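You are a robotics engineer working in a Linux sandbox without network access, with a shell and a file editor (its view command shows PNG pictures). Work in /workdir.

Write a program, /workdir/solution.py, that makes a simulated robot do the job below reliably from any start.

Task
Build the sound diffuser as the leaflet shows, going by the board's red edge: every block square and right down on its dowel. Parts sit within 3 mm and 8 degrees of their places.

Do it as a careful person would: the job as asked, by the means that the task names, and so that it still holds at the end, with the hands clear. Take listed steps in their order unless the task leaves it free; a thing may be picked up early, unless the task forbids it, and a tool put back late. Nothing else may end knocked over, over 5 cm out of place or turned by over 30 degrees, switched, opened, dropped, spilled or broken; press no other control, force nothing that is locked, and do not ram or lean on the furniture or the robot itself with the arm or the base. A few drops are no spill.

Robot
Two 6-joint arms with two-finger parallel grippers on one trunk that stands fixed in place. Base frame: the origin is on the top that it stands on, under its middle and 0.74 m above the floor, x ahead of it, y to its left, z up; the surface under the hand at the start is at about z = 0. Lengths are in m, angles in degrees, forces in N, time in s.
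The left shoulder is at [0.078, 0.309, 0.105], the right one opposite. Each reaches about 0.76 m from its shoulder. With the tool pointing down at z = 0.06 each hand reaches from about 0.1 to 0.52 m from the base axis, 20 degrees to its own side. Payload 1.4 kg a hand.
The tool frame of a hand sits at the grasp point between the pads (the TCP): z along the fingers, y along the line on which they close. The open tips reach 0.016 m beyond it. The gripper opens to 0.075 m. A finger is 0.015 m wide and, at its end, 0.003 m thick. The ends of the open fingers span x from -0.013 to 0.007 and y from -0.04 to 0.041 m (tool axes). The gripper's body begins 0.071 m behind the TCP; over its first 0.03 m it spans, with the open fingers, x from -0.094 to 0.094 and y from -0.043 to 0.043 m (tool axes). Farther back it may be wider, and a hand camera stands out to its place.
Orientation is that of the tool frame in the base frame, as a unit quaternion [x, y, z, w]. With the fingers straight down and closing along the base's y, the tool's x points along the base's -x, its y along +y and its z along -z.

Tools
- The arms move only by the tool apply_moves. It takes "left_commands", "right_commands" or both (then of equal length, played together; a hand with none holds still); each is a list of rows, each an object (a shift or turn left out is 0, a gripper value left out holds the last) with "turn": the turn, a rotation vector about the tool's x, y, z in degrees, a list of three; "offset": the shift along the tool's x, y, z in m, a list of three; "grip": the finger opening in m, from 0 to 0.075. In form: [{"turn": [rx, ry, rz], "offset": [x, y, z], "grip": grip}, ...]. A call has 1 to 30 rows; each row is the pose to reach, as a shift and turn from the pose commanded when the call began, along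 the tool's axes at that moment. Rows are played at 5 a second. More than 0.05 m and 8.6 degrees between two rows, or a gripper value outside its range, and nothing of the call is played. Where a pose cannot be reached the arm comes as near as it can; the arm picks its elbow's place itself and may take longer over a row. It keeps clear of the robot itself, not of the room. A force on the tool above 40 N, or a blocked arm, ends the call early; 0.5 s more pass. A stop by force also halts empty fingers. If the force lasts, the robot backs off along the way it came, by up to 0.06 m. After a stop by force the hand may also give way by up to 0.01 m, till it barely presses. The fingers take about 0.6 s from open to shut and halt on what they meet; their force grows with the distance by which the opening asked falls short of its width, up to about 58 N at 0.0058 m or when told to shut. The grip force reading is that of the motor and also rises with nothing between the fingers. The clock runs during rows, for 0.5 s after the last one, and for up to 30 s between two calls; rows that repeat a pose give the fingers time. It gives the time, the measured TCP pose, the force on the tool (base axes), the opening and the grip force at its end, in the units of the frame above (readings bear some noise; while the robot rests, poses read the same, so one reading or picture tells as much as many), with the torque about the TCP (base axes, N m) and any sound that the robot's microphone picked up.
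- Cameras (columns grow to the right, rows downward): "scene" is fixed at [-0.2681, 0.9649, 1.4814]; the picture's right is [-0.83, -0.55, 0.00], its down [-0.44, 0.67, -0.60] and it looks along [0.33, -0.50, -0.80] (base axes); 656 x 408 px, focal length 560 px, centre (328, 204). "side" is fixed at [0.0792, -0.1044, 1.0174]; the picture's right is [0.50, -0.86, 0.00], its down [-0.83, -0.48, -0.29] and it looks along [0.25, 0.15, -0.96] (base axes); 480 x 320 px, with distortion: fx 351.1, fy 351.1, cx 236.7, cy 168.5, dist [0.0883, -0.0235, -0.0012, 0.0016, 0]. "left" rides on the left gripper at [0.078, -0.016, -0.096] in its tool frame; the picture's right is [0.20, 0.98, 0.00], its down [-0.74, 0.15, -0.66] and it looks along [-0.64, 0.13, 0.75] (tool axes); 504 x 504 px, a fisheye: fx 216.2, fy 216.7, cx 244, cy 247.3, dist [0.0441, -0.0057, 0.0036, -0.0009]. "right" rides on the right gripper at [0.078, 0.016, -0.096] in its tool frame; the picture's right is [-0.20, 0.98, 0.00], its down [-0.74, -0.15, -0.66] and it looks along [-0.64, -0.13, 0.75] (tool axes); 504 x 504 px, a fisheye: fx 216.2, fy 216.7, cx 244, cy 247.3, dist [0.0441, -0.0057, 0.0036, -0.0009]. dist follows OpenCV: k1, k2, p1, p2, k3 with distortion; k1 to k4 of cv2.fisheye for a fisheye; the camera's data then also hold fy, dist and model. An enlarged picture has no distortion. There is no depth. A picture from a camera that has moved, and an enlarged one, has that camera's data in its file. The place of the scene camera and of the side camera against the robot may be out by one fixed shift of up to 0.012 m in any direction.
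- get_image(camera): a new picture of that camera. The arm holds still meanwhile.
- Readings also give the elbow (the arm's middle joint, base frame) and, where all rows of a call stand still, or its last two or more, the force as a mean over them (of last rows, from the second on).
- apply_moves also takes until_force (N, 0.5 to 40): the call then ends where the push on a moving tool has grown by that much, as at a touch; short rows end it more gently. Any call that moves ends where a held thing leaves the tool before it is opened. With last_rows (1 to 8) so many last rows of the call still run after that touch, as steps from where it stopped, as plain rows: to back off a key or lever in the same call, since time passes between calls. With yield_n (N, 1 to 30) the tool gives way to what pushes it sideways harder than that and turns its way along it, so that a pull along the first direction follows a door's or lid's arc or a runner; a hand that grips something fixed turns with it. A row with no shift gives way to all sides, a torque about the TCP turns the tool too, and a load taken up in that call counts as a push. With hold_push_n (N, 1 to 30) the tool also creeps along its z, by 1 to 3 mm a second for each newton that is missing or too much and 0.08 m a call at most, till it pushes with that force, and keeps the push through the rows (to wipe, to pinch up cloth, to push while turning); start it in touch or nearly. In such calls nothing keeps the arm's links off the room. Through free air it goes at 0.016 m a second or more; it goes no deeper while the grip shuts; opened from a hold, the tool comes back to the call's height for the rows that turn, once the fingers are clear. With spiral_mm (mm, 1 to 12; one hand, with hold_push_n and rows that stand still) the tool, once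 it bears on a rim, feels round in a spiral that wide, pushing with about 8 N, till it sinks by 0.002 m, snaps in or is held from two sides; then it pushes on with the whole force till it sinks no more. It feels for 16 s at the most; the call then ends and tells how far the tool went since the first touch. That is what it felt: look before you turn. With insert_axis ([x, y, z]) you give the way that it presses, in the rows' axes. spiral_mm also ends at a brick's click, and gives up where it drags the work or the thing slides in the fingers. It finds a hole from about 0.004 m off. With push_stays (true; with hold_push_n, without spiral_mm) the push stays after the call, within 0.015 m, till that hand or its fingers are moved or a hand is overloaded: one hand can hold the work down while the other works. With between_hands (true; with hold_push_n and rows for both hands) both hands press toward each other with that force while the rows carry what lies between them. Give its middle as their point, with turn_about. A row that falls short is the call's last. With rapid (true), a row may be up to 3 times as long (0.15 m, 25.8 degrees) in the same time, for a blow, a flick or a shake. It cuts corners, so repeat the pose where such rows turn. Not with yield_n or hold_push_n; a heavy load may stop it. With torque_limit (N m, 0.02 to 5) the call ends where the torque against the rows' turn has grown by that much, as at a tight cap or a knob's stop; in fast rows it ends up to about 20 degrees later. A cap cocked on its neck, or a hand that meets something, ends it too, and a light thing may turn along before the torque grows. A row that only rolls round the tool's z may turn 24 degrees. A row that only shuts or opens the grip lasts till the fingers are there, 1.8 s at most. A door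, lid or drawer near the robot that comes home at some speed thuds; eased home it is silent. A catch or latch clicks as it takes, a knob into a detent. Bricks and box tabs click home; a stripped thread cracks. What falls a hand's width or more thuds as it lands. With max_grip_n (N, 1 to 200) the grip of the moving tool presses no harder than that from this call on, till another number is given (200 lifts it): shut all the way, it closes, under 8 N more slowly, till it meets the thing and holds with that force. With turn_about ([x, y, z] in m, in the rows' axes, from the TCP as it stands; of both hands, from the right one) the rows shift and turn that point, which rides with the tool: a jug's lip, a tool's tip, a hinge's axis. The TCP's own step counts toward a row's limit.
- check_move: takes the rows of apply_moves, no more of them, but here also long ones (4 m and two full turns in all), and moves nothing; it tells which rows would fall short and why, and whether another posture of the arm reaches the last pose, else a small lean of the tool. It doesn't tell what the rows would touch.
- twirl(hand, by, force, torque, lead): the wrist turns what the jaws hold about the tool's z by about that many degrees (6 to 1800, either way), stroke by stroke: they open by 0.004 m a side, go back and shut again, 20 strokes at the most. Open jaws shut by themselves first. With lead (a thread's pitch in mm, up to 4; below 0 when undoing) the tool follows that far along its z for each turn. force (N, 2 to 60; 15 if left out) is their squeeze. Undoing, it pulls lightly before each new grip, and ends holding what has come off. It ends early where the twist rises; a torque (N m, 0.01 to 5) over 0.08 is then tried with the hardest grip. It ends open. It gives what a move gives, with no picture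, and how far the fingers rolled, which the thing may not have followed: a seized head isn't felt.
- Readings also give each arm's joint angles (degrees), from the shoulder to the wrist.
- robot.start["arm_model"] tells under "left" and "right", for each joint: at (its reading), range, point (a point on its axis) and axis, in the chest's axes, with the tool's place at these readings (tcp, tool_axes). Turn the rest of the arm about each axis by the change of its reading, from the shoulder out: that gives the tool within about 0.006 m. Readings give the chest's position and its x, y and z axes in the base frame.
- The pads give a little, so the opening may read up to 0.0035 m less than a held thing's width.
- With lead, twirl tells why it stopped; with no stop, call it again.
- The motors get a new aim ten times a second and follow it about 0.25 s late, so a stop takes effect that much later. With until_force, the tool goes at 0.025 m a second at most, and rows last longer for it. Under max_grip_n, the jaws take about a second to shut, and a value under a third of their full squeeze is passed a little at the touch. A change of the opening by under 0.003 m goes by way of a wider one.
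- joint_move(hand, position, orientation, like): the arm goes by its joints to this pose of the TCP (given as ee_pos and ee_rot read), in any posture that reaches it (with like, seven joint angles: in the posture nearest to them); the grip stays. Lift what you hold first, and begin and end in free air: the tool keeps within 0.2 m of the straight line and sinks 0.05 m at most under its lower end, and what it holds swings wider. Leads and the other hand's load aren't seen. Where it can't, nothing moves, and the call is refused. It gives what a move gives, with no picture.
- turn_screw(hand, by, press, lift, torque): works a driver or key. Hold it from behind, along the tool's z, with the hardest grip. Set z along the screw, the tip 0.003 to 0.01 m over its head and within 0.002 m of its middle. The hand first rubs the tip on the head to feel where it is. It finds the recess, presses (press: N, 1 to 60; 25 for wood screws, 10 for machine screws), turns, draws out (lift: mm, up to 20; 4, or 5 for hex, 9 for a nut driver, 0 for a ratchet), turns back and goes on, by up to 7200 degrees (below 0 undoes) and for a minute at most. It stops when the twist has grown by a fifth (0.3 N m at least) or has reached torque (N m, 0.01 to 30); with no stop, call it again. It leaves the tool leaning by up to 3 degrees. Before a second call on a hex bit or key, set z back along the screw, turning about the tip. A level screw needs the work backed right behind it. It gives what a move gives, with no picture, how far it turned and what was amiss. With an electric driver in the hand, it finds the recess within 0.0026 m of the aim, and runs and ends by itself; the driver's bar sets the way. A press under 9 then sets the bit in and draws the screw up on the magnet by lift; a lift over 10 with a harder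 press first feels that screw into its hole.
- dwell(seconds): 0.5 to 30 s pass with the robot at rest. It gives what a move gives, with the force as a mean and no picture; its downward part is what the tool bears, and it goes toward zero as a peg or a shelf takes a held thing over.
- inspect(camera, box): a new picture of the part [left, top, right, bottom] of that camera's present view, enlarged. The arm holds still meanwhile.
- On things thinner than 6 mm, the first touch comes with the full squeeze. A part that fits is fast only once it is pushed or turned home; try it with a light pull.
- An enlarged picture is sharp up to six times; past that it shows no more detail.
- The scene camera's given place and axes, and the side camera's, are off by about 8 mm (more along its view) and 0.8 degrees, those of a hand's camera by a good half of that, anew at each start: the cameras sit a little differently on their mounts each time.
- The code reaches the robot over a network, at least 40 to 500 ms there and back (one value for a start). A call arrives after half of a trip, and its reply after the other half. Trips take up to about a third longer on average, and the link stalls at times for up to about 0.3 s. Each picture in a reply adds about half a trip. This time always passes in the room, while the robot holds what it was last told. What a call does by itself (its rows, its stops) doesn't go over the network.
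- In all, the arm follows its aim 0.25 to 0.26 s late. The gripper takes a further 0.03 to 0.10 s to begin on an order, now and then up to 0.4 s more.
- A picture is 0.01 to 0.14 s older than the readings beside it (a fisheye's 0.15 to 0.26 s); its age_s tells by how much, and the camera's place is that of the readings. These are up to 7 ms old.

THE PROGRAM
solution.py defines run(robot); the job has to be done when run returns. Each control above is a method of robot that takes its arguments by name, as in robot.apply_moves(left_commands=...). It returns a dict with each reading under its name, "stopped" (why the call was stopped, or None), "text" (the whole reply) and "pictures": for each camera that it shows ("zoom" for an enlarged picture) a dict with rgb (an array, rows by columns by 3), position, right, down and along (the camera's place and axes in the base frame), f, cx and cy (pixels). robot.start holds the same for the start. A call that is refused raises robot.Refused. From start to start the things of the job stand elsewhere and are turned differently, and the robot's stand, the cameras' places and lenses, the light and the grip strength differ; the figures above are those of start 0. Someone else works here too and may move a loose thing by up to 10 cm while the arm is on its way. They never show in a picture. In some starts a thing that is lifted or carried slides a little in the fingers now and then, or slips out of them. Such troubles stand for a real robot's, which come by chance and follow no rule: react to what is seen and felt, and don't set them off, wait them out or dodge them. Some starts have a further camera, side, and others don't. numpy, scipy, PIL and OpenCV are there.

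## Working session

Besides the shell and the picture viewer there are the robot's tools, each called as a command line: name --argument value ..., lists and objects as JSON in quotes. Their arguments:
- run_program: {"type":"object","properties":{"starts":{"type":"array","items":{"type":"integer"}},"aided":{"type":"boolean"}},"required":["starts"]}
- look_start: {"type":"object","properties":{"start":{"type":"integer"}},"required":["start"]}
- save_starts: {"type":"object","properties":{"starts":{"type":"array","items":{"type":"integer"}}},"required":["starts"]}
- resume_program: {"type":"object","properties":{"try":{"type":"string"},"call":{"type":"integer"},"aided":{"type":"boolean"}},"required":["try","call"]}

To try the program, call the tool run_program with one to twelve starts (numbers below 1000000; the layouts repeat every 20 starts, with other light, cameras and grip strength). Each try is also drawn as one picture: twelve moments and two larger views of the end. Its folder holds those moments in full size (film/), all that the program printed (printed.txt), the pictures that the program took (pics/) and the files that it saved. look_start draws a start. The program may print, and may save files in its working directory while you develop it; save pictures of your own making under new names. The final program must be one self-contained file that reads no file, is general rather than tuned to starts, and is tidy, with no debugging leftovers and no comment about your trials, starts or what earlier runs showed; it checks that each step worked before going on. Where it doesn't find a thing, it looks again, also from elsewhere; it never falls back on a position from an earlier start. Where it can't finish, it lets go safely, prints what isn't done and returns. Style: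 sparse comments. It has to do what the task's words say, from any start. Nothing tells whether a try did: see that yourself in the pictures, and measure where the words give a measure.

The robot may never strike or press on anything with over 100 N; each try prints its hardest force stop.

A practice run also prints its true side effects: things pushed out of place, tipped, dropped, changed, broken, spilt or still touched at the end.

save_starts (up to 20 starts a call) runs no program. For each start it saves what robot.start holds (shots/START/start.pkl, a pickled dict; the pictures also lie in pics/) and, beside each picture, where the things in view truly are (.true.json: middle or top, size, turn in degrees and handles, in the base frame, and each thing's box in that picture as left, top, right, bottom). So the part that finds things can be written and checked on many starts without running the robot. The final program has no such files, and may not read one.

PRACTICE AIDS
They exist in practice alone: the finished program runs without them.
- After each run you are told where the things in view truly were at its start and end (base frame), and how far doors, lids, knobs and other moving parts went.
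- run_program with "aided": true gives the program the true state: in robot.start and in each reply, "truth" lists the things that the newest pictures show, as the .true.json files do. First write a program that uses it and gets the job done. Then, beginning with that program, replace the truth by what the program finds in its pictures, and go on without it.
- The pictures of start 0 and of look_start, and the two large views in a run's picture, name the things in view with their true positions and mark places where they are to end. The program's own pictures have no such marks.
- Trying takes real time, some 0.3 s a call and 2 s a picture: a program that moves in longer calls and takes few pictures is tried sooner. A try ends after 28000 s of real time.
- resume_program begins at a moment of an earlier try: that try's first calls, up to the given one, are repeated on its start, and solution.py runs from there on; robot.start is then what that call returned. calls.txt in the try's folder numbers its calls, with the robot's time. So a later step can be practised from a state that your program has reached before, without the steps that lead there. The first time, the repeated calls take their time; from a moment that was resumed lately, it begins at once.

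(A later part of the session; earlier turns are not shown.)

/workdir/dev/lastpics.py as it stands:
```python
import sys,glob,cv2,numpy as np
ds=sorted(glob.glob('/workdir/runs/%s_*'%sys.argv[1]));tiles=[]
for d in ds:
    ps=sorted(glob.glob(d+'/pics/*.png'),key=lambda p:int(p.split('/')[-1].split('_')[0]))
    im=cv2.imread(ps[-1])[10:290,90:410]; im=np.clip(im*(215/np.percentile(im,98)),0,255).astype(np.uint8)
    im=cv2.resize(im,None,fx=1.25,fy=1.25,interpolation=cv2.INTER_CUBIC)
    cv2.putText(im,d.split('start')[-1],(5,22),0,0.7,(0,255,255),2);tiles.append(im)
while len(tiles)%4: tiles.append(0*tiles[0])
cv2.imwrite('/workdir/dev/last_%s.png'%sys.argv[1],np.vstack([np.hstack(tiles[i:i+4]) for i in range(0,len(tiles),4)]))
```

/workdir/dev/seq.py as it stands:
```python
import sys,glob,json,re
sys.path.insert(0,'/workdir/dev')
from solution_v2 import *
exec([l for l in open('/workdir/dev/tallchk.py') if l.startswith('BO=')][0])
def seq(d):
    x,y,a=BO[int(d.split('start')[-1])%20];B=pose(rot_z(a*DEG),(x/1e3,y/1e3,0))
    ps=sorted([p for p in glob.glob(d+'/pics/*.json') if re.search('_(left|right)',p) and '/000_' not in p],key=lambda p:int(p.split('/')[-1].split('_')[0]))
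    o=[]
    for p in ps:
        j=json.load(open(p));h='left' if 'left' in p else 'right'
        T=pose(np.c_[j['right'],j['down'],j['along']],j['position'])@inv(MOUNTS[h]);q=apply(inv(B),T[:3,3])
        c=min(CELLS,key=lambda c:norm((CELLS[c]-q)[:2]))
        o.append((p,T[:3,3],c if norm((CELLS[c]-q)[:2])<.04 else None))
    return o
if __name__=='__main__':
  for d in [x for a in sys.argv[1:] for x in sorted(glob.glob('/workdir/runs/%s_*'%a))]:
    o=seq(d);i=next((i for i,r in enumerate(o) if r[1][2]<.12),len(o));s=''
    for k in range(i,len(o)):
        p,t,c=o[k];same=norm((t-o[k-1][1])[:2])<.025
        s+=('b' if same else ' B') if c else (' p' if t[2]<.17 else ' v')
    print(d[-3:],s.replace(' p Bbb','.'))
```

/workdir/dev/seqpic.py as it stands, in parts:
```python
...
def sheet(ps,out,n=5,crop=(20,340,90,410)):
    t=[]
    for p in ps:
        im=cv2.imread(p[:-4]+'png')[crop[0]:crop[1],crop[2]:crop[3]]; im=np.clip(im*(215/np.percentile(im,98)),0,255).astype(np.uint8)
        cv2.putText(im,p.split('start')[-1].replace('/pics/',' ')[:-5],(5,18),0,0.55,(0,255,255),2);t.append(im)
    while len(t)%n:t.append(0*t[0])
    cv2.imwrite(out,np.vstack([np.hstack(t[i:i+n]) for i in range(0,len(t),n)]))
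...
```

run_program --starts '[7010,7011,7012,7013,7014,7015,7016,7017,7018,7019]'

```text
start 7010: the program ran to its end; ended at 696 s after 381 calls; force stops 0; side effects: none; picture: runs/043_start7010/film.png
truly, at the start (base frame, m): diffuser board middle [0.309, 0.14, 0.018], turned 87.0 degrees; short diffuser block middle [0.287, 0.517, 0.019], turned -90.0 degrees; short diffuser block middle [0.268, -0.082, 0.019], turned -90.0 degrees; short diffuser block middle [0.284, 0.445, 0.019], turned -94.0 degrees; short diffuser block middle [0.272, -0.158, 0.019], turned -91.0 degrees; short diffuser block middle [0.288, 0.372, 0.019], turned -87.0 degrees; medium diffuser block middle [0.273, -0.23, 0.032], turned -89.0 degrees; medium diffuser block middle [0.357, 0.517, 0.032], turned -90.0 degrees; medium diffuser block middle [0.345, -0.081, 0.032], turned -92.0 degrees; medium diffuser block middle [0.36, 0.444, 0.032], turned -92.0 degrees; long diffuser block middle [0.346, -0.156, 0.044], turned -93.0 degrees; long diffuser block middle [0.357, 0.371, 0.044], turned -90.0 degrees; long diffuser block middle [0.352, -0.22, 0.044], turned -68.0 degrees; long diffuser block middle [0.428, 0.507, 0.044], turned -134.0 degrees; tall diffuser block middle [0.403, -0.062, 0.057], turned -63.0 degrees; tall diffuser block middle [0.431, 0.446, 0.057], turned -88.0 degrees
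truly, at the end (base frame, m): diffuser board middle [0.309, 0.14, 0.018], turned 87.0 degrees; short diffuser block middle [0.34, 0.036, 0.036], turned 177.0 degrees; short diffuser block middle [0.347, 0.2, 0.036], turned -3.0 degrees; short diffuser block middle [0.301, 0.08, 0.036], turned -93.0 degrees; short diffuser block middle [0.261, 0.123, 0.036], turned -3.0 degrees; short diffuser block middle [0.305, 0.161, 0.036], turned -92.0 degrees; medium diffuser block middle [0.257, 0.04, 0.049], turned -3.0 degrees; medium diffuser block middle [0.265, 0.204, 0.049], turned -93.0 degrees; medium diffuser block middle [0.344, 0.118, 0.049], turned -3.0 degrees; medium diffuser block middle [0.309, 0.243, 0.049], turned -92.0 degrees; long diffuser block middle [0.342, 0.077, 0.061], turned -3.0 degrees; long diffuser block middle [0.349, 0.241, 0.061], turned -93.0 degrees; long diffuser block middle [0.264, 0.163, 0.061], turned -3.0 degrees; long diffuser block middle [0.303, 0.121, 0.061], turned -93.0 degrees; tall diffuser block middle [0.268, 0.245, 0.074], turned -3.0 degrees; tall diffuser block middle [0.307, 0.202, 0.074], turned -93.0 degrees

start 7011: the program ran to its end; ended at 694 s after 370 calls; force stops 0; side effects: none; picture: runs/043_start7011/film.png
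truly, at the start (base frame, m): diffuser board middle [0.27, 0.199, 0.018], turned -102.0 degrees; short diffuser block middle [0.269, 0.639, 0.015], turned -19.0 degrees; short diffuser block middle [0.238, -0.004, 0.019], turned -94.0 degrees; short diffuser block middle [0.234, 0.495, 0.019], turned -94.0 degrees; short diffuser block middle [0.237, -0.097, 0.019], turned -92.0 degrees; short diffuser block middle [0.238, 0.422, 0.019], turned -87.0 degrees; medium diffuser block middle [0.236, -0.169, 0.032], turned -90.0 degrees; medium diffuser block middle [0.307, 0.567, 0.032], turned -90.0 degrees; medium diffuser block middle [0.311, -0.021, 0.032], turned -93.0 degrees; medium diffuser block middle [0.31, 0.494, 0.032], turned -92.0 degrees; long diffuser block middle [0.31, -0.097, 0.044], turned -94.0 degrees; long diffuser block middle [0.307, 0.421, 0.044], turned -90.0 degrees; long diffuser block middle [0.308, -0.168, 0.044], turned -91.0 degrees; long diffuser block middle [0.381, 0.567, 0.044], turned -93.0 degrees; tall diffuser block middle [0.382, -0.023, 0.057], turned -88.0 degrees; tall diffuser block middle [0.381, 0.496, 0.057], turned -88.0 degrees
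truly, at the end (base frame, m): diffuser board middle [0.27, 0.199, 0.018], turned -102.0 degrees; short diffuser block middle [0.258, 0.307, 0.036], turned -12.0 degrees; short diffuser block middle [0.289, 0.257, 0.036], turned -12.0 degrees; short diffuser block middle [0.272, 0.177, 0.036], turned 168.0 degrees; short diffuser block middle [0.222, 0.146, 0.036], turned -13.0 degrees; short diffuser block middle [0.32, 0.209, 0.036], turned -102.0 degrees; medium diffuser block middle [0.254, 0.098, 0.049], turned -13.0 degrees; medium diffuser block middle [0.24, 0.226, 0.049], turned 168.0 degrees; medium diffuser block middle [0.338, 0.289, 0.049], turned -103.0 degrees; medium diffuser block middle [0.303, 0.129, 0.049], turned -102.0 degrees; long diffuser block middle [0.28, 0.218, 0.061], turned -12.0 degrees; long diffuser block middle [0.312, 0.169, 0.061], turned -102.0 degrees; long diffuser block middle [0.214, 0.107, 0.061], turned -12.0 degrees; long diffuser block middle [0.25, 0.267, 0.061], turned -102.0 degrees; tall diffuser block middle [0.329, 0.249, 0.074], turned -12.0 degrees; tall diffuser block middle [0.263, 0.137, 0.074], turned -102.0 degrees

start 7012: the program ran to its end; ended at 770 s after 361 calls; force stops 0; side effects: none; picture: runs/043_start7012/film.png
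truly, at the start (base frame, m): diffuser board middle [0.308, 0.101, 0.018], turned -3.0 degrees; short diffuser block middle [0.287, 0.517, 0.019], turned -90.0 degrees; short diffuser block middle [0.287, -0.11, 0.019], turned -93.0 degrees; short diffuser block middle [0.284, 0.445, 0.019], turned -94.0 degrees; short diffuser block middle [0.287, -0.186, 0.019], turned -94.0 degrees; short diffuser block middle [0.288, 0.372, 0.019], turned -87.0 degrees; medium diffuser block middle [0.284, -0.258, 0.032], turned -92.0 degrees; medium diffuser block middle [0.361, 0.534, 0.032], turned -8.0 degrees; medium diffuser block middle [0.351, -0.119, 0.032], turned 177.0 degrees; medium diffuser block middle [0.36, 0.444, 0.032], turned -92.0 degrees; long diffuser block middle [0.361, -0.187, 0.044], turned -96.0 degrees; long diffuser block middle [0.357, 0.371, 0.044], turned -90.0 degrees; long diffuser block middle [0.356, -0.258, 0.044], turned -93.0 degrees; long diffuser block middle [0.431, 0.517, 0.044], turned -93.0 degrees; tall diffuser block middle [0.434, -0.116, 0.057], turned -89.0 degrees; tall diffuser block middle [0.431, 0.446, 0.057], turned -88.0 degrees
truly, at the end (base frame, m): diffuser board middle [0.308, 0.101, 0.018], turned -3.0 degrees; short diffuser block middle [0.367, 0.063, 0.036], turned -93.0 degrees; short diffuser block middle [0.247, 0.11, 0.036], turned -3.0 degrees; short diffuser block middle [0.329, 0.106, 0.036], turned -93.0 degrees; short diffuser block middle [0.204, 0.072, 0.036], turned -4.0 degrees; short diffuser block middle [0.29, 0.149, 0.036], turned -93.0 degrees; medium diffuser block middle [0.209, 0.154, 0.049], turned -3.0 degrees; medium diffuser block middle [0.411, 0.101, 0.049], turned -3.0 degrees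; medium diffuser block middle [0.286, 0.067, 0.049], turned 177.0 degrees; medium diffuser block middle [0.372, 0.145, 0.049], turned -93.0 degrees; long diffuser block middle [0.409, 0.061, 0.061], turned -3.0 degrees; long diffuser block middle [0.331, 0.147, 0.061], turned -93.0 degrees; long diffuser block middle [0.288, 0.108, 0.061], turned -3.0 degrees; long diffuser block middle [0.245, 0.069, 0.061], turned -93.0 degrees; tall diffuser block middle [0.25, 0.152, 0.074], turned -3.0 degrees; tall diffuser block middle [0.37, 0.103, 0.074], turned -93.0 degrees

start 7013: the program ran to its end; ended at 671 s after 415 calls; force stops 0; side effects: none; picture: runs/043_start7013/film.png
truly, at the start (base frame, m): diffuser board middle [0.243, 0.178, 0.018], turned -98.0 degrees; short diffuser block middle [0.237, 0.567, 0.019], turned -90.0 degrees; short diffuser block middle [0.242, -0.05, 0.019], turned -93.0 degrees; short diffuser block middle [0.234, 0.495, 0.019], turned -94.0 degrees; short diffuser block middle [0.242, -0.125, 0.019], turned -94.0 degrees; short diffuser block middle [0.238, 0.422, 0.019], turned -87.0 degrees; medium diffuser block middle [0.239, -0.198, 0.032], turned -92.0 degrees; medium diffuser block middle [0.307, 0.567, 0.032], turned -90.0 degrees; medium diffuser block middle [0.318, -0.052, 0.032], turned -95.0 degrees; medium diffuser block middle [0.31, 0.494, 0.032], turned -92.0 degrees; long diffuser block middle [0.316, -0.127, 0.044], turned -96.0 degrees; long diffuser block middle [0.323, 0.425, 0.044], turned -86.0 degrees; long diffuser block middle [0.32, -0.189, 0.044], turned 120.0 degrees; long diffuser block middle [0.381, 0.567, 0.044], turned -93.0 degrees; tall diffuser block middle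 [0.389, -0.056, 0.057], turned -89.0 degrees; tall diffuser block middle [0.381, 0.496, 0.057], turned -88.0 degrees
truly, at the end (base frame, m): diffuser board middle [0.243, 0.178, 0.018], turned -98.0 degrees; short diffuser block middle [0.222, 0.284, 0.036], turned -98.0 degrees; short diffuser block middle [0.257, 0.238, 0.036], turned -8.0 degrees; short diffuser block middle [0.246, 0.156, 0.036], turned 172.0 degrees; short diffuser block middle [0.199, 0.121, 0.036], turned -8.0 degrees; short diffuser block middle [0.292, 0.191, 0.036], turned -97.0 degrees; medium diffuser block middle [0.235, 0.075, 0.049], turned -8.0 degrees; medium diffuser block middle [0.281, 0.11, 0.049], turned 172.0 degrees; medium diffuser block middle [0.303, 0.272, 0.049], turned -98.0 degrees; medium diffuser block middle [0.211, 0.203, 0.049], turned -98.0 degrees; long diffuser block middle [0.217, 0.243, 0.061], turned -8.0 degrees; long diffuser block middle [0.251, 0.197, 0.061], turned -98.0 degrees; long diffuser block middle [0.287, 0.151, 0.061], turned 172.0 degrees; long diffuser block middle [0.194, 0.081, 0.061], turned -98.0 degrees; tall diffuser block middle [0.298, 0.232, 0.074], turned -8.0 degrees; tall diffuser block middle [0.263, 0.279, 0.074], turned -98.0 degrees

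start 7014: the program ran to its end; ended at 735 s after 394 calls; force stops 0; side effects: none; picture: runs/043_start7014/film.png
truly, at the start (base frame, m): diffuser board middle [0.305, 0.19, 0.018], turned 180.0 degrees; short diffuser block middle [0.287, 0.517, 0.019], turned -90.0 degrees; short diffuser block middle [0.285, -0.067, 0.019], turned -93.0 degrees; short diffuser block middle [0.284, 0.445, 0.019], turned -94.0 degrees; short diffuser block middle [0.284, -0.143, 0.019], turned -95.0 degrees; short diffuser block middle [0.288, 0.372, 0.019], turned -87.0 degrees; medium diffuser block middle [0.28, -0.215, 0.032], turned -93.0 degrees; medium diffuser block middle [0.357, 0.517, 0.032], turned -90.0 degrees; medium diffuser block middle [0.361, -0.07, 0.032], turned -96.0 degrees; medium diffuser block middle [0.36, 0.444, 0.032], turned -92.0 degrees; long diffuser block middle [0.358, -0.145, 0.044], turned -96.0 degrees; long diffuser block middle [0.357, 0.371, 0.044], turned -90.0 degrees; long diffuser block middle [0.352, -0.216, 0.044], turned -94.0 degrees; long diffuser block middle [0.431, 0.517, 0.044], turned -93.0 degrees; tall diffuser block middle [0.432, -0.075, 0.057], turned -90.0 degrees; tall diffuser block middle [0.431, 0.446, 0.057], turned -88.0 degrees
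truly, at the end (base frame, m): diffuser board middle [0.305, 0.189, 0.018], turned 180.0 degrees; short diffuser block middle [0.285, 0.184, 0.036], turned 180.0 degrees; short diffuser block middle [0.408, 0.224, 0.036], turned 0.0 degrees; short diffuser block middle [0.244, 0.225, 0.036], turned -91.0 degrees; short diffuser block middle [0.326, 0.142, 0.036], turned -1.0 degrees; short diffuser block middle [0.367, 0.183, 0.036], turned -90.0 degrees; medium diffuser block middle [0.203, 0.184, 0.049], turned 0.0 degrees; medium diffuser block middle [0.407, 0.141, 0.049], turned -89.0 degrees; medium diffuser block middle [0.244, 0.143, 0.049], turned 0.0 degrees; medium diffuser block middle [0.326, 0.224, 0.049], turned -90.0 degrees; long diffuser block middle [0.285, 0.143, 0.061], turned 0.0 degrees; long diffuser block middle [0.367, 0.224, 0.061], turned -90.0 degrees; long diffuser block middle [0.203, 0.225, 0.061], turned 0.0 degrees; long diffuser block middle [0.326, 0.184, 0.061], turned -90.0 degrees; tall diffuser block middle [0.244, 0.184, 0.074], turned 0.0 degrees; tall diffuser block middle [0.285, 0.225, 0.074], turned -90.0 degrees

start 7015: the program ran to its end; ended at 869 s after 396 calls; force stops 0; side effects: none; picture: runs/043_start7015/film.png
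truly, at the start (base frame, m): diffuser board middle [0.274, 0.094, 0.018], turned 96.0 degrees; short diffuser block middle [0.193, 0.48, 0.019], turned 36.0 degrees; short diffuser block middle [0.185, -0.127, 0.019], turned -92.0 degrees; short diffuser block middle [0.184, 0.395, 0.019], turned -94.0 degrees; short diffuser block middle [0.186, -0.203, 0.019], turned -93.0 degrees; short diffuser block middle [0.188, 0.322, 0.019], turned -87.0 degrees; medium diffuser block middle [0.184, -0.275, 0.032], turned -91.0 degrees; medium diffuser block middle [0.262, 0.478, 0.032], turned 76.0 degrees; medium diffuser block middle [0.262, -0.128, 0.032], turned -94.0 degrees; medium diffuser block middle [0.26, 0.394, 0.032], turned -92.0 degrees; long diffuser block middle [0.26, -0.204, 0.044], turned -95.0 degrees; long diffuser block middle [0.257, 0.321, 0.044], turned -90.0 degrees; long diffuser block middle [0.257, -0.275, 0.044], turned -92.0 degrees; long diffuser block middle [0.331, 0.467, 0.044], turned -93.0 degrees; tall diffuser block middle [0.333, -0.131, 0.057], turned -88.0 degrees; tall diffuser block middle [0.331, 0.396, 0.057], turned -88.0 degrees
truly, at the end (base frame, m): diffuser board middle [0.274, 0.094, 0.018], turned 96.0 degrees; short diffuser block middle [0.275, 0.033, 0.036], turned -84.0 degrees; short diffuser block middle [0.32, -0.004, 0.036], turned 97.0 degrees; short diffuser block middle [0.23, 0.069, 0.036], turned 6.0 degrees; short diffuser block middle [0.266, 0.114, 0.036], turned 96.0 degrees; medium diffuser block middle [0.239, -0.013, 0.049], turned -84.0 degrees; medium diffuser block middle [0.311, 0.078, 0.049], turned -84.0 degrees; medium diffuser block middle [0.221, 0.15, 0.049], turned 6.0 degrees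; medium diffuser block middle [0.258, 0.196, 0.049], turned -84.0 degrees; long diffuser block middle [0.316, 0.037, 0.061], turned 6.0 degrees; long diffuser block middle [0.298, 0.2, 0.061], turned -84.0 degrees; long diffuser block middle [0.225, 0.11, 0.061], turned 7.0 degrees; long diffuser block middle [0.271, 0.074, 0.061], turned -84.0 degrees; tall diffuser block middle [0.307, 0.118, 0.074], turned 6.0 degrees; tall diffuser block middle [0.262, 0.155, 0.074], turned -84.0 degrees; tall diffuser block middle [0.234, 0.028, 0.074], turned 7.0 degrees

start 7016: the program ran to its end; ended at 647 s after 373 calls; force stops 0; side effects: none; picture: runs/043_start7016/film.png
truly, at the start (base frame, m): diffuser board middle [0.285, 0.146, 0.018], turned 163.0 degrees; short diffuser block middle [0.287, 0.517, 0.019], turned -90.0 degrees; short diffuser block middle [0.29, -0.079, 0.019], turned -93.0 degrees; short diffuser block middle [0.284, 0.445, 0.019], turned -94.0 degrees; short diffuser block middle [0.29, -0.155, 0.019], turned -94.0 degrees; short diffuser block middle [0.288, 0.372, 0.019], turned -87.0 degrees; medium diffuser block middle [0.286, -0.227, 0.032], turned -92.0 degrees; medium diffuser block middle [0.357, 0.517, 0.032], turned -90.0 degrees; medium diffuser block middle [0.367, -0.082, 0.032], turned -96.0 degrees; medium diffuser block middle [0.351, 0.451, 0.032], turned -25.0 degrees; long diffuser block middle [0.364, -0.157, 0.044], turned -96.0 degrees; long diffuser block middle [0.357, 0.371, 0.044], turned -90.0 degrees; long diffuser block middle [0.359, -0.228, 0.044], turned -93.0 degrees; long diffuser block middle [0.431, 0.517, 0.044], turned -93.0 degrees; tall diffuser block middle [0.438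, -0.086, 0.057], turned -90.0 degrees; tall diffuser block middle [0.431, 0.446, 0.057], turned -88.0 degrees
truly, at the end (base frame, m): diffuser board middle [0.285, 0.146, 0.018], turned 163.0 degrees; short diffuser block middle [0.29, 0.095, 0.036], turned -107.0 degrees; short diffuser block middle [0.393, 0.149, 0.036], turned -17.0 degrees; short diffuser block middle [0.342, 0.122, 0.036], turned -107.0 degrees; short diffuser block middle [0.263, 0.146, 0.036], turned -17.0 degrees; short diffuser block middle [0.236, 0.197, 0.036], turned -107.0 degrees; medium diffuser block middle [0.185, 0.17, 0.049], turned -17.0 degrees; medium diffuser block middle [0.369, 0.071, 0.049], turned -106.0 degrees; medium diffuser block middle [0.212, 0.119, 0.049], turned -17.0 degrees; medium diffuser block middle [0.314, 0.173, 0.049], turned -17.0 degrees; long diffuser block middle [0.197, 0.21, 0.061], turned -17.0 degrees; long diffuser block middle [0.354, 0.161, 0.061], turned -107.0 degrees; long diffuser block middle [0.302, 0.134, 0.061], turned -17.0 degrees; long diffuser block middle [0.251, 0.107, 0.061], turned -107.0 degrees; tall diffuser block middle [0.224, 0.158, 0.074], turned -17.0 degrees; tall diffuser block middle [0.275, 0.185, 0.074], turned -107.0 degrees

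start 7017: the program ran to its end; ended at 685 s after 392 calls; force stops 0; side effects: none; picture: runs/043_start7017/film.png
truly, at the start (base frame, m): diffuser board middle [0.32, 0.15, 0.018], turned -98.0 degrees; short diffuser block middle [0.287, 0.517, 0.019], turned -90.0 degrees; short diffuser block middle [0.294, -0.064, 0.019], turned -93.0 degrees; short diffuser block middle [0.284, 0.445, 0.019], turned -94.0 degrees; short diffuser block middle [0.294, -0.14, 0.019], turned -94.0 degrees; short diffuser block middle [0.288, 0.372, 0.019], turned -87.0 degrees; medium diffuser block middle [0.29, -0.212, 0.032], turned -92.0 degrees; medium diffuser block middle [0.357, 0.517, 0.032], turned -90.0 degrees; medium diffuser block middle [0.375, -0.052, 0.032], turned 112.0 degrees; medium diffuser block middle [0.36, 0.444, 0.032], turned -92.0 degrees; long diffuser block middle [0.378, -0.14, 0.044], turned 60.0 degrees; long diffuser block middle [0.354, 0.356, 0.044], turned 129.0 degrees; long diffuser block middle [0.363, -0.213, 0.044], turned -93.0 degrees; long diffuser block middle [0.425, 0.529, 0.044], turned 147.0 degrees; tall diffuser block middle [0.441, -0.071, 0.057], turned -89.0 degrees; tall diffuser block middle [0.431, 0.446, 0.057], turned -88.0 degrees
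truly, at the end (base frame, m): diffuser board middle [0.32, 0.15, 0.018], turned -98.0 degrees; short diffuser block middle [0.277, 0.095, 0.036], turned 171.0 degrees; short diffuser block middle [0.335, 0.21, 0.036], turned -8.0 degrees; short diffuser block middle [0.323, 0.129, 0.036], turned -98.0 degrees; short diffuser block middle [0.301, 0.256, 0.036], turned -9.0 degrees; short diffuser block middle [0.37, 0.164, 0.036], turned -98.0 degrees; medium diffuser block middle [0.311, 0.048, 0.049], turned -8.0 degrees; medium diffuser block middle [0.358, 0.082, 0.049], turned -98.0 degrees; medium diffuser block middle [0.289, 0.175, 0.049], turned 172.0 degrees; medium diffuser block middle [0.382, 0.245, 0.049], turned -98.0 degrees; long diffuser block middle [0.329, 0.169, 0.061], turned 82.0 degrees; long diffuser block middle [0.271, 0.054, 0.061], turned 81.0 degrees; long diffuser block middle [0.364, 0.123, 0.061], turned -9.0 degrees; long diffuser block middle [0.295, 0.216, 0.061], turned 82.0 degrees; tall diffuser block middle [0.317, 0.088, 0.074], turned -8.0 degrees; tall diffuser block middle [0.376, 0.204, 0.074], turned -99.0 degrees

start 7018: the program ran to its end; ended at 677 s after 390 calls; force stops 0; side effects: none; picture: runs/043_start7018/film.png
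truly, at the start (base frame, m): diffuser board middle [0.21, 0.196, 0.018], turned -90.0 degrees; short diffuser block middle [0.187, 0.567, 0.019], turned -90.0 degrees; short diffuser block middle [0.181, -0.046, 0.019], turned -89.0 degrees; short diffuser block middle [0.184, 0.495, 0.019], turned -94.0 degrees; short diffuser block middle [0.186, -0.122, 0.019], turned -90.0 degrees; short diffuser block middle [0.188, 0.422, 0.019], turned -87.0 degrees; medium diffuser block middle [0.188, -0.194, 0.032], turned -88.0 degrees; medium diffuser block middle [0.257, 0.567, 0.032], turned -90.0 degrees; medium diffuser block middle [0.257, -0.043, 0.032], turned -91.0 degrees; medium diffuser block middle [0.26, 0.494, 0.032], turned -92.0 degrees; long diffuser block middle [0.243, -0.112, 0.044], turned -101.0 degrees; long diffuser block middle [0.257, 0.421, 0.044], turned -90.0 degrees; long diffuser block middle [0.26, -0.19, 0.044], turned -89.0 degrees; long diffuser block middle [0.331, 0.567, 0.044], turned -93.0 degrees; tall diffuser block middle [0.328, -0.042, 0.057], turned -85.0 degrees; tall diffuser block middle [0.331, 0.496, 0.057], turned -88.0 degrees
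truly, at the end (base frame, m): diffuser board middle [0.21, 0.196, 0.018], turned -90.0 degrees; short diffuser block middle [0.215, 0.258, 0.036], turned 91.0 degrees; short diffuser block middle [0.257, 0.217, 0.036], turned 1.0 degrees; short diffuser block middle [0.174, 0.298, 0.036], turned 91.0 degrees; short diffuser block middle [0.175, 0.134, 0.036], turned 1.0 degrees; short diffuser block middle [0.216, 0.176, 0.036], turned -89.0 degrees; medium diffuser block middle [0.217, 0.094, 0.049], turned 1.0 degrees; medium diffuser block middle [0.257, 0.135, 0.049], turned -179.0 degrees; medium diffuser block middle [0.256, 0.299, 0.049], turned -89.0 degrees; medium diffuser block middle [0.175, 0.216, 0.049], turned -89.0 degrees; long diffuser block middle [0.176, 0.093, 0.061], turned 1.0 degrees; long diffuser block middle [0.174, 0.258, 0.061], turned -89.0 degrees; long diffuser block middle [0.257, 0.176, 0.061], turned 1.0 degrees; long diffuser block middle [0.216, 0.217, 0.061], turned -89.0 degrees; tall diffuser block middle [0.215, 0.299, 0.074], turned 0.0 degrees; tall diffuser block middle [0.216, 0.135, 0.074], turned -90.0 degrees

start 7019: the program ran to its end; ended at 719 s after 397 calls; force stops 0; side effects: none; picture: runs/043_start7019/film.png
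truly, at the start (base frame, m): diffuser board middle [0.324, 0.147, 0.018], turned -94.0 degrees; short diffuser block middle [0.287, 0.517, 0.019], turned -90.0 degrees; short diffuser block middle [0.295, -0.086, 0.019], turned -90.0 degrees; short diffuser block middle [0.284, 0.445, 0.019], turned -94.0 degrees; short diffuser block middle [0.298, -0.161, 0.019], turned -92.0 degrees; short diffuser block middle [0.288, 0.372, 0.019], turned -87.0 degrees; medium diffuser block middle [0.298, -0.234, 0.032], turned -89.0 degrees; medium diffuser block middle [0.357, 0.517, 0.032], turned -90.0 degrees; medium diffuser block middle [0.372, -0.085, 0.032], turned -93.0 degrees; medium diffuser block middle [0.36, 0.444, 0.032], turned -92.0 degrees; long diffuser block middle [0.366, -0.153, 0.044], turned 11.0 degrees; long diffuser block middle [0.357, 0.371, 0.044], turned -90.0 degrees; long diffuser block middle [0.37, -0.231, 0.044], turned -91.0 degrees; long diffuser block middle [0.431, 0.517, 0.044], turned -93.0 degrees; tall diffuser block middle [0.443, -0.086, 0.057], turned -87.0 degrees; tall diffuser block middle [0.431, 0.446, 0.057], turned -88.0 degrees
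truly, at the end (base frame, m): diffuser board middle [0.324, 0.147, 0.018], turned -94.0 degrees; short diffuser block middle [0.329, 0.126, 0.036], turned -93.0 degrees; short diffuser block middle [0.297, 0.252, 0.036], turned -3.0 degrees; short diffuser block middle [0.373, 0.164, 0.036], turned -94.0 degrees; short diffuser block middle [0.285, 0.088, 0.036], turned -4.0 degrees; short diffuser block middle [0.335, 0.208, 0.036], turned -94.0 degrees; medium diffuser block middle [0.323, 0.045, 0.049], turned -4.0 degrees; medium diffuser block middle [0.367, 0.083, 0.049], turned -93.0 degrees; medium diffuser block middle [0.379, 0.246, 0.049], turned -94.0 degrees; medium diffuser block middle [0.291, 0.17, 0.049], turned -94.0 degrees; long diffuser block middle [0.332, 0.167, 0.061], turned 86.0 degrees; long diffuser block middle [0.294, 0.211, 0.061], turned -94.0 degrees; long diffuser block middle [0.282, 0.047, 0.061], turned -94.0 degrees; long diffuser block middle [0.37, 0.123, 0.061], turned -94.0 degrees; tall diffuser block middle [0.326, 0.086, 0.074], turned -4.0 degrees; tall diffuser block middle [0.376, 0.205, 0.074], turned -94.0 degrees
```

```bash
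cd /workdir && python3 dev/seq.py 043; python3 dev/tallchk.py 043; python3 dev/lastpics.py 043; for d in runs/043_*; do cat $d/printed.txt; done; ls runs/043_start7015/film; cat dev/endchk.py | head -40
```

```text
010 .......bb....bb....... B B
011 ......... p B p v B......... B B
012 .................. B B
013 ..bb.........bb.....bb.. B B
014 ................ p p. p p. B B
015 .... p p..............b B
016 ........ p v v v.......... B B
017 .bb.......bb.......... B B
018 .bb................ p p. Bb
019 .......bb........bb... B B
010 view [0.93 0.94] tall: max 0.8 mm 0.8 deg, least support 0.89
011 view [0.96 0.97] tall: max 0.8 mm 1.1 deg, least support 0.81
012 view [0.91 0.96] tall: max 0.7 mm 0.9 deg, least support 0.93
013 view [0.92 0.98] tall: max 0.7 mm 0.8 deg, least support 0.80
014 view [0.91 0.93] tall: max 0.7 mm 1.0 deg, least support 0.89
015 view [0.93 0.89] tall: max 0.7 mm 1.1 deg, least support 0.81
016 view [0.93 0.94] tall: max 0.8 mm 1.5 deg, least support 0.85
017 view [0.95 0.96] tall: max 1.0 mm 0.9 deg, least support 0.62
018 view [0.9  0.91] tall: max 1.1 mm 0.8 deg, least support 0.84
019 view [0.93 0.96] tall: max 0.9 mm 0.7 deg, least support 0.85
00_0s.png
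01_25s.png
02_72s.png
03_123s.png
04_158s.png
05_199s.png
06_280s.png
07_346s.png
08_438s.png
09_541s.png
10_747s.png
11_869s.png
import sys,numpy as np
sys.path.insert(0,'/workdir/dev')
from solution_v2 import *
PLAN={(c,r):['KGOWKG','WKGKWO','OWKGOW'][r][c] for c,r in CELLS}
Z={36:'K',49:'O',61:'G',74:'W'}
for line in sys.stdin:
    if not line.strip(): continue
    name,b,*rest=line.strip().split(';')
    x,y,a=map(float,b.split()); B=pose(rot_z(a*DEG),(x/1e3,y/1e3,0)); out=[];seen=set()
    for r in rest:
        x,y,z,t=map(float,r.split()); p=apply(inv(B),[x/1e3,y/1e3,BOARD_TOP])
        c=min(CELLS,key=lambda c:norm(CELLS[c]-p)); seen.add(c)
        out.append((Z.get(int(z))==PLAN[c],norm(CELLS[c]-p)*1e3,abs(wrap(t-a,90))))
    o=np.array(out);print(name,len(seen),'kind+height ok',bool(o[:,0].all()),'max mm %.1f deg %.0f'%tuple(o[:,1:].max(0)),'unlisted',[(c,PLAN[c]) for c in CELLS if c not in seen])
```

View /workdir/runs/043_start7015/film.png

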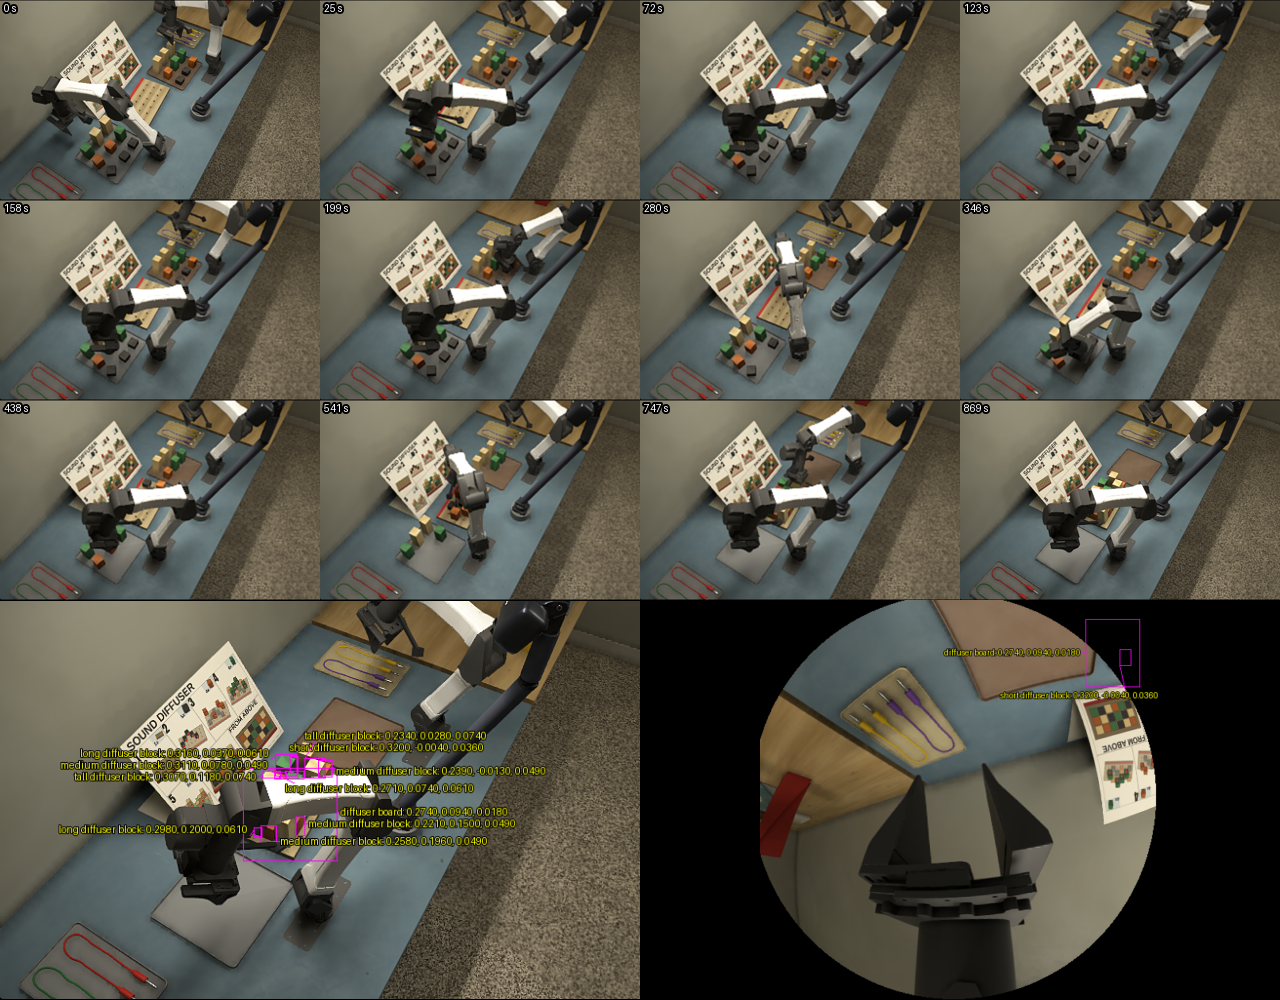

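```bash
cd /workdir && cat dev/seqpic.py; ls runs/043_start7015/pics/*.png | sort -t/ -k4 -n | tail -24
```

```text
import sys;sys.path.insert(0,'/workdir/dev')
from seq import *
def sheet(ps,out,n=5,crop=(20,340,90,410)):
    t=[]
    for p in ps:
        im=cv2.imread(p[:-4]+'png')[crop[0]:crop[1],crop[2]:crop[3]]; im=np.clip(im*(215/np.percentile(im,98)),0,255).astype(np.uint8)
        cv2.putText(im,p.split('start')[-1].replace('/pics/',' ')[:-5],(5,18),0,0.55,(0,255,255),2);t.append(im)
    while len(t)%n:t.append(0*t[0])
    cv2.imwrite(out,np.vstack([np.hstack(t[i:i+n]) for i in range(0,len(t),n)]))
if __name__=='__main__':
    o=seq('/workdir/runs/026_start317')
    k=next(k for k in range(len(o)) if all(r[2] and r[2]==o[k][2] for r in o[k:k+8]))
    for r in o[k-1:k+9]: print(r[0][-14:],r[1].round(3),r[2])
    ps=[r[0] for r in o[k-1:k+9]]
    o=seq('/workdir/runs/027_start302'); ps+=[r[0] for r in o if r[2]==(4,2) and r[1][2]<.17][:5]
    sheet(ps,'/workdir/dev/s317.png')
    o=seq('/workdir/runs/026_start315')
    k=[k for k in range(45,len(o)) if o[k][1][2]>.17 and not o[k][2]][0]
    for r in o[k-1:k+14]: print(r[0][-14:],r[1].round(3),r[2])
    sheet([r[0] for r in o[k-1:k+14]],'/workdir/dev/s315.png')
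runs/043_start7015/pics/344_left.png
runs/043_start7015/pics/351_left.png
runs/043_start7015/pics/354_right.png
runs/043_start7015/pics/361_right.png
runs/043_start7015/pics/365_right.png
runs/043_start7015/pics/372_right.png
runs/043_start7015/pics/374_right.png
runs/043_start7015/pics/380_right.png
runs/043_start7015/pics/383_right.png
runs/043_start7015/pics/389_right.png
runs/043_start7015/pics/391_right.png
runs/043_start7015/pics/397_right.png
runs/043_start7015/pics/400_right.png
runs/043_start7015/pics/404_right.png
runs/043_start7015/pics/408_left.png
runs/043_start7015/pics/414_left.png
runs/043_start7015/pics/417_left.png
runs/043_start7015/pics/422_left.png
runs/043_start7015/pics/424_left.png
runs/043_start7015/pics/431_left.png
runs/043_start7015/pics/434_left.png
runs/043_start7015/pics/439_left.png
runs/043_start7015/pics/441_left.png
runs/043_start7015/pics/443_left.png
```

View /workdir/dev/last_043.png

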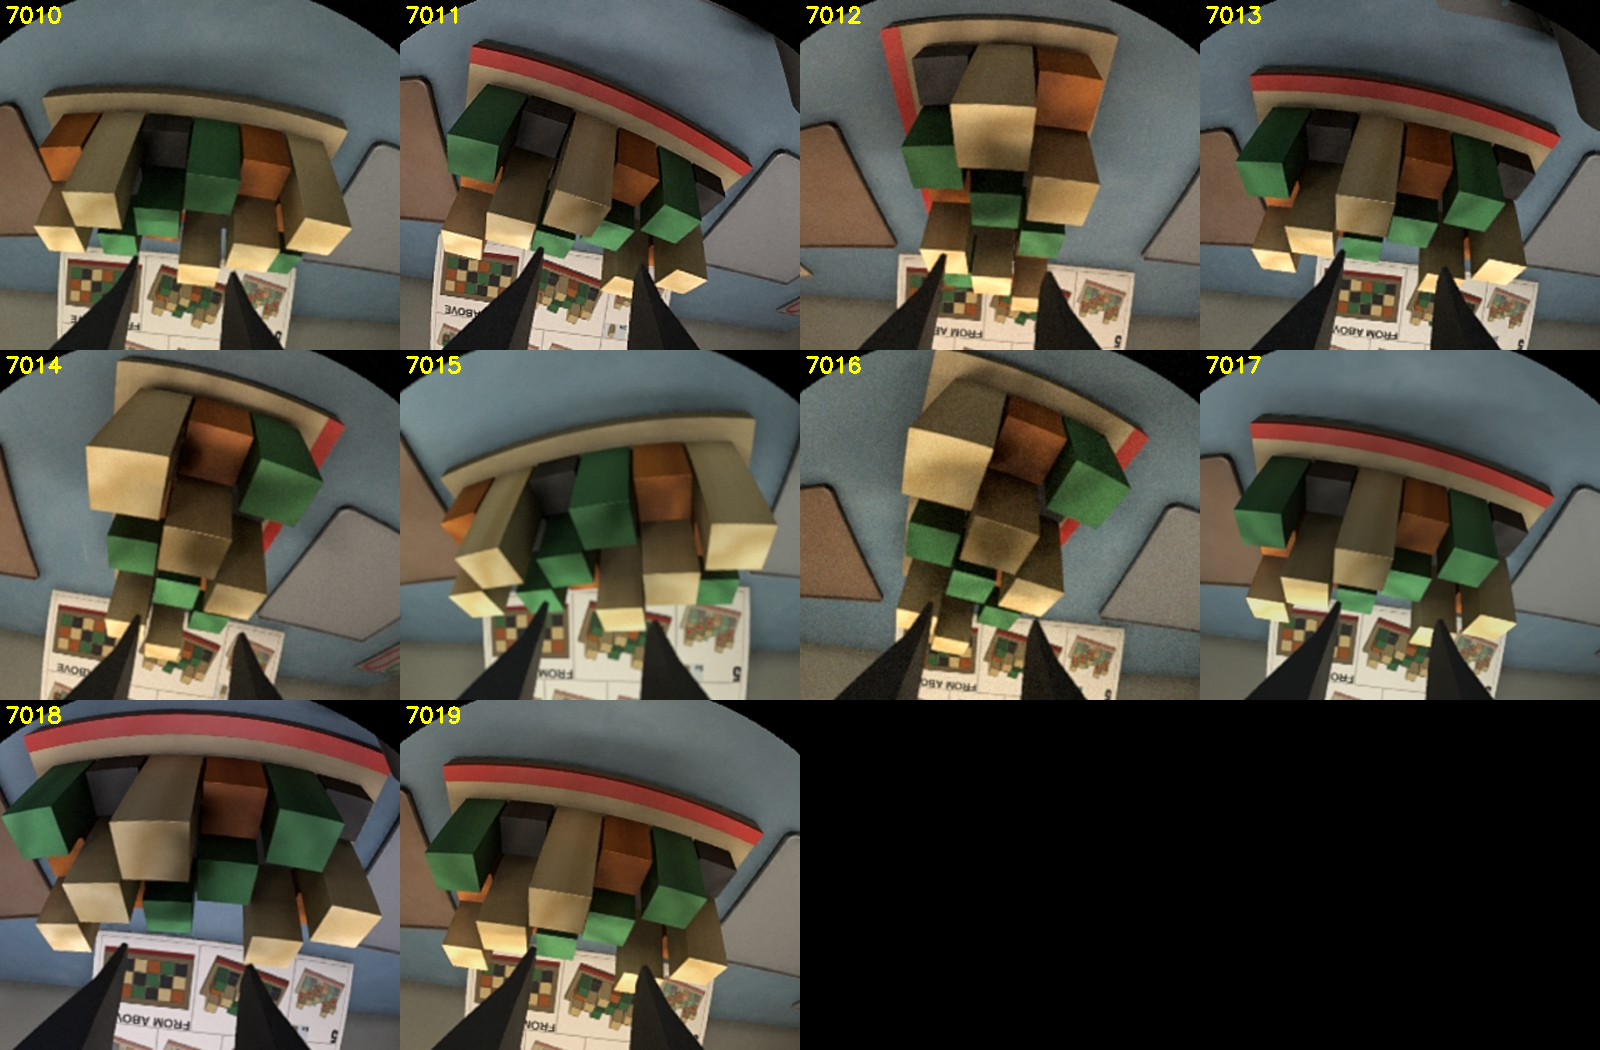

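```bash
cd /workdir && cat > dev/j1.py <<'E'
import sys;sys.path.insert(0,'/workdir/dev')
sys.argv=sys.argv[:1]
from seqpic import *
o=seq('/workdir/runs/043_start7015')
ps=[r[0] for r in o][-25:]
print([(r[0].split('/')[-1][:-5],r[2]) for r in o[-25:]])
sheet([r[0] for r in o[-25:] if r[2]][-15:],'/workdir/dev/s.png')
o=seq('/workdir/runs/043_start7011')
for i,r in enumerate(o[40:66]): print(i+40,r[0][-14:],r[1].round(3),r[2])
E
python3 dev/j1.py
```

```text
[('341_left', (2, 1)), ('344_left', (2, 1)), ('351_left', (2, 1)), ('354_right', None), ('361_right', (5, 2)), ('365_right', (5, 2)), ('372_right', (5, 2)), ('374_right', None), ('380_right', (1, 2)), ('383_right', (1, 2)), ('389_right', (1, 2)), ('391_right', None), ('397_right', (3, 0)), ('400_right', (3, 0)), ('404_right', (3, 0)), ('408_left', None), ('414_left', (0, 1)), ('417_left', (0, 1)), ('422_left', (0, 1)), ('424_left', None), ('431_left', (4, 1)), ('434_left', (4, 1)), ('439_left', (4, 1)), ('441_left', (4, 1)), ('443_left', (3, 2))]
40 /157_left.json [0.258 0.305 0.094] (0, 0)
41 161_right.json [ 0.239 -0.17   0.098] None
42 167_right.json [0.253 0.097 0.119] (5, 1)
43 171_right.json [0.253 0.095 0.096] (5, 1)
44 175_right.json [0.254 0.096 0.124] (5, 1)
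45 /179_left.json [ 0.302 -0.025  0.103] None
46 /185_left.json [0.339 0.288 0.121] (0, 2)
47 /188_left.json [0.338 0.289 0.08 ] (0, 2)
48 /194_left.json [0.337 0.288 0.107] (0, 2)
49 /196_left.json [0.31  0.5   0.098] None
50 /203_left.json [0.299 0.126 0.143] (4, 2)
51 /206_left.json [0.301 0.126 0.079] (4, 2)
52 /213_left.json [0.301 0.126 0.107] (4, 2)
53 /216_left.json [0.308 0.57  0.098] None
54 /222_left.json [0.239 0.226 0.12 ] (2, 0)
55 /225_left.json [0.237 0.225 0.081] (2, 0)
56 /231_left.json [0.237 0.224 0.109] (2, 0)
57 234_right.json [ 0.311 -0.168  0.12 ] None
58 241_right.json [0.311 0.166 0.17 ] (3, 2)
59 244_right.json [0.392 0.097 0.103] None
60 /250_left.json [0.358 0.151 0.191] None
61 /253_left.json [0.322 0.094 0.192] (5, 2)
62 /255_left.json [ 0.309 -0.096  0.127] None
63 /261_left.json [0.281 0.217 0.166] (2, 1)
64 /264_left.json [0.28  0.216 0.105] (2, 1)
65 /271_left.json [0.279 0.216 0.13 ] (2, 1)
```

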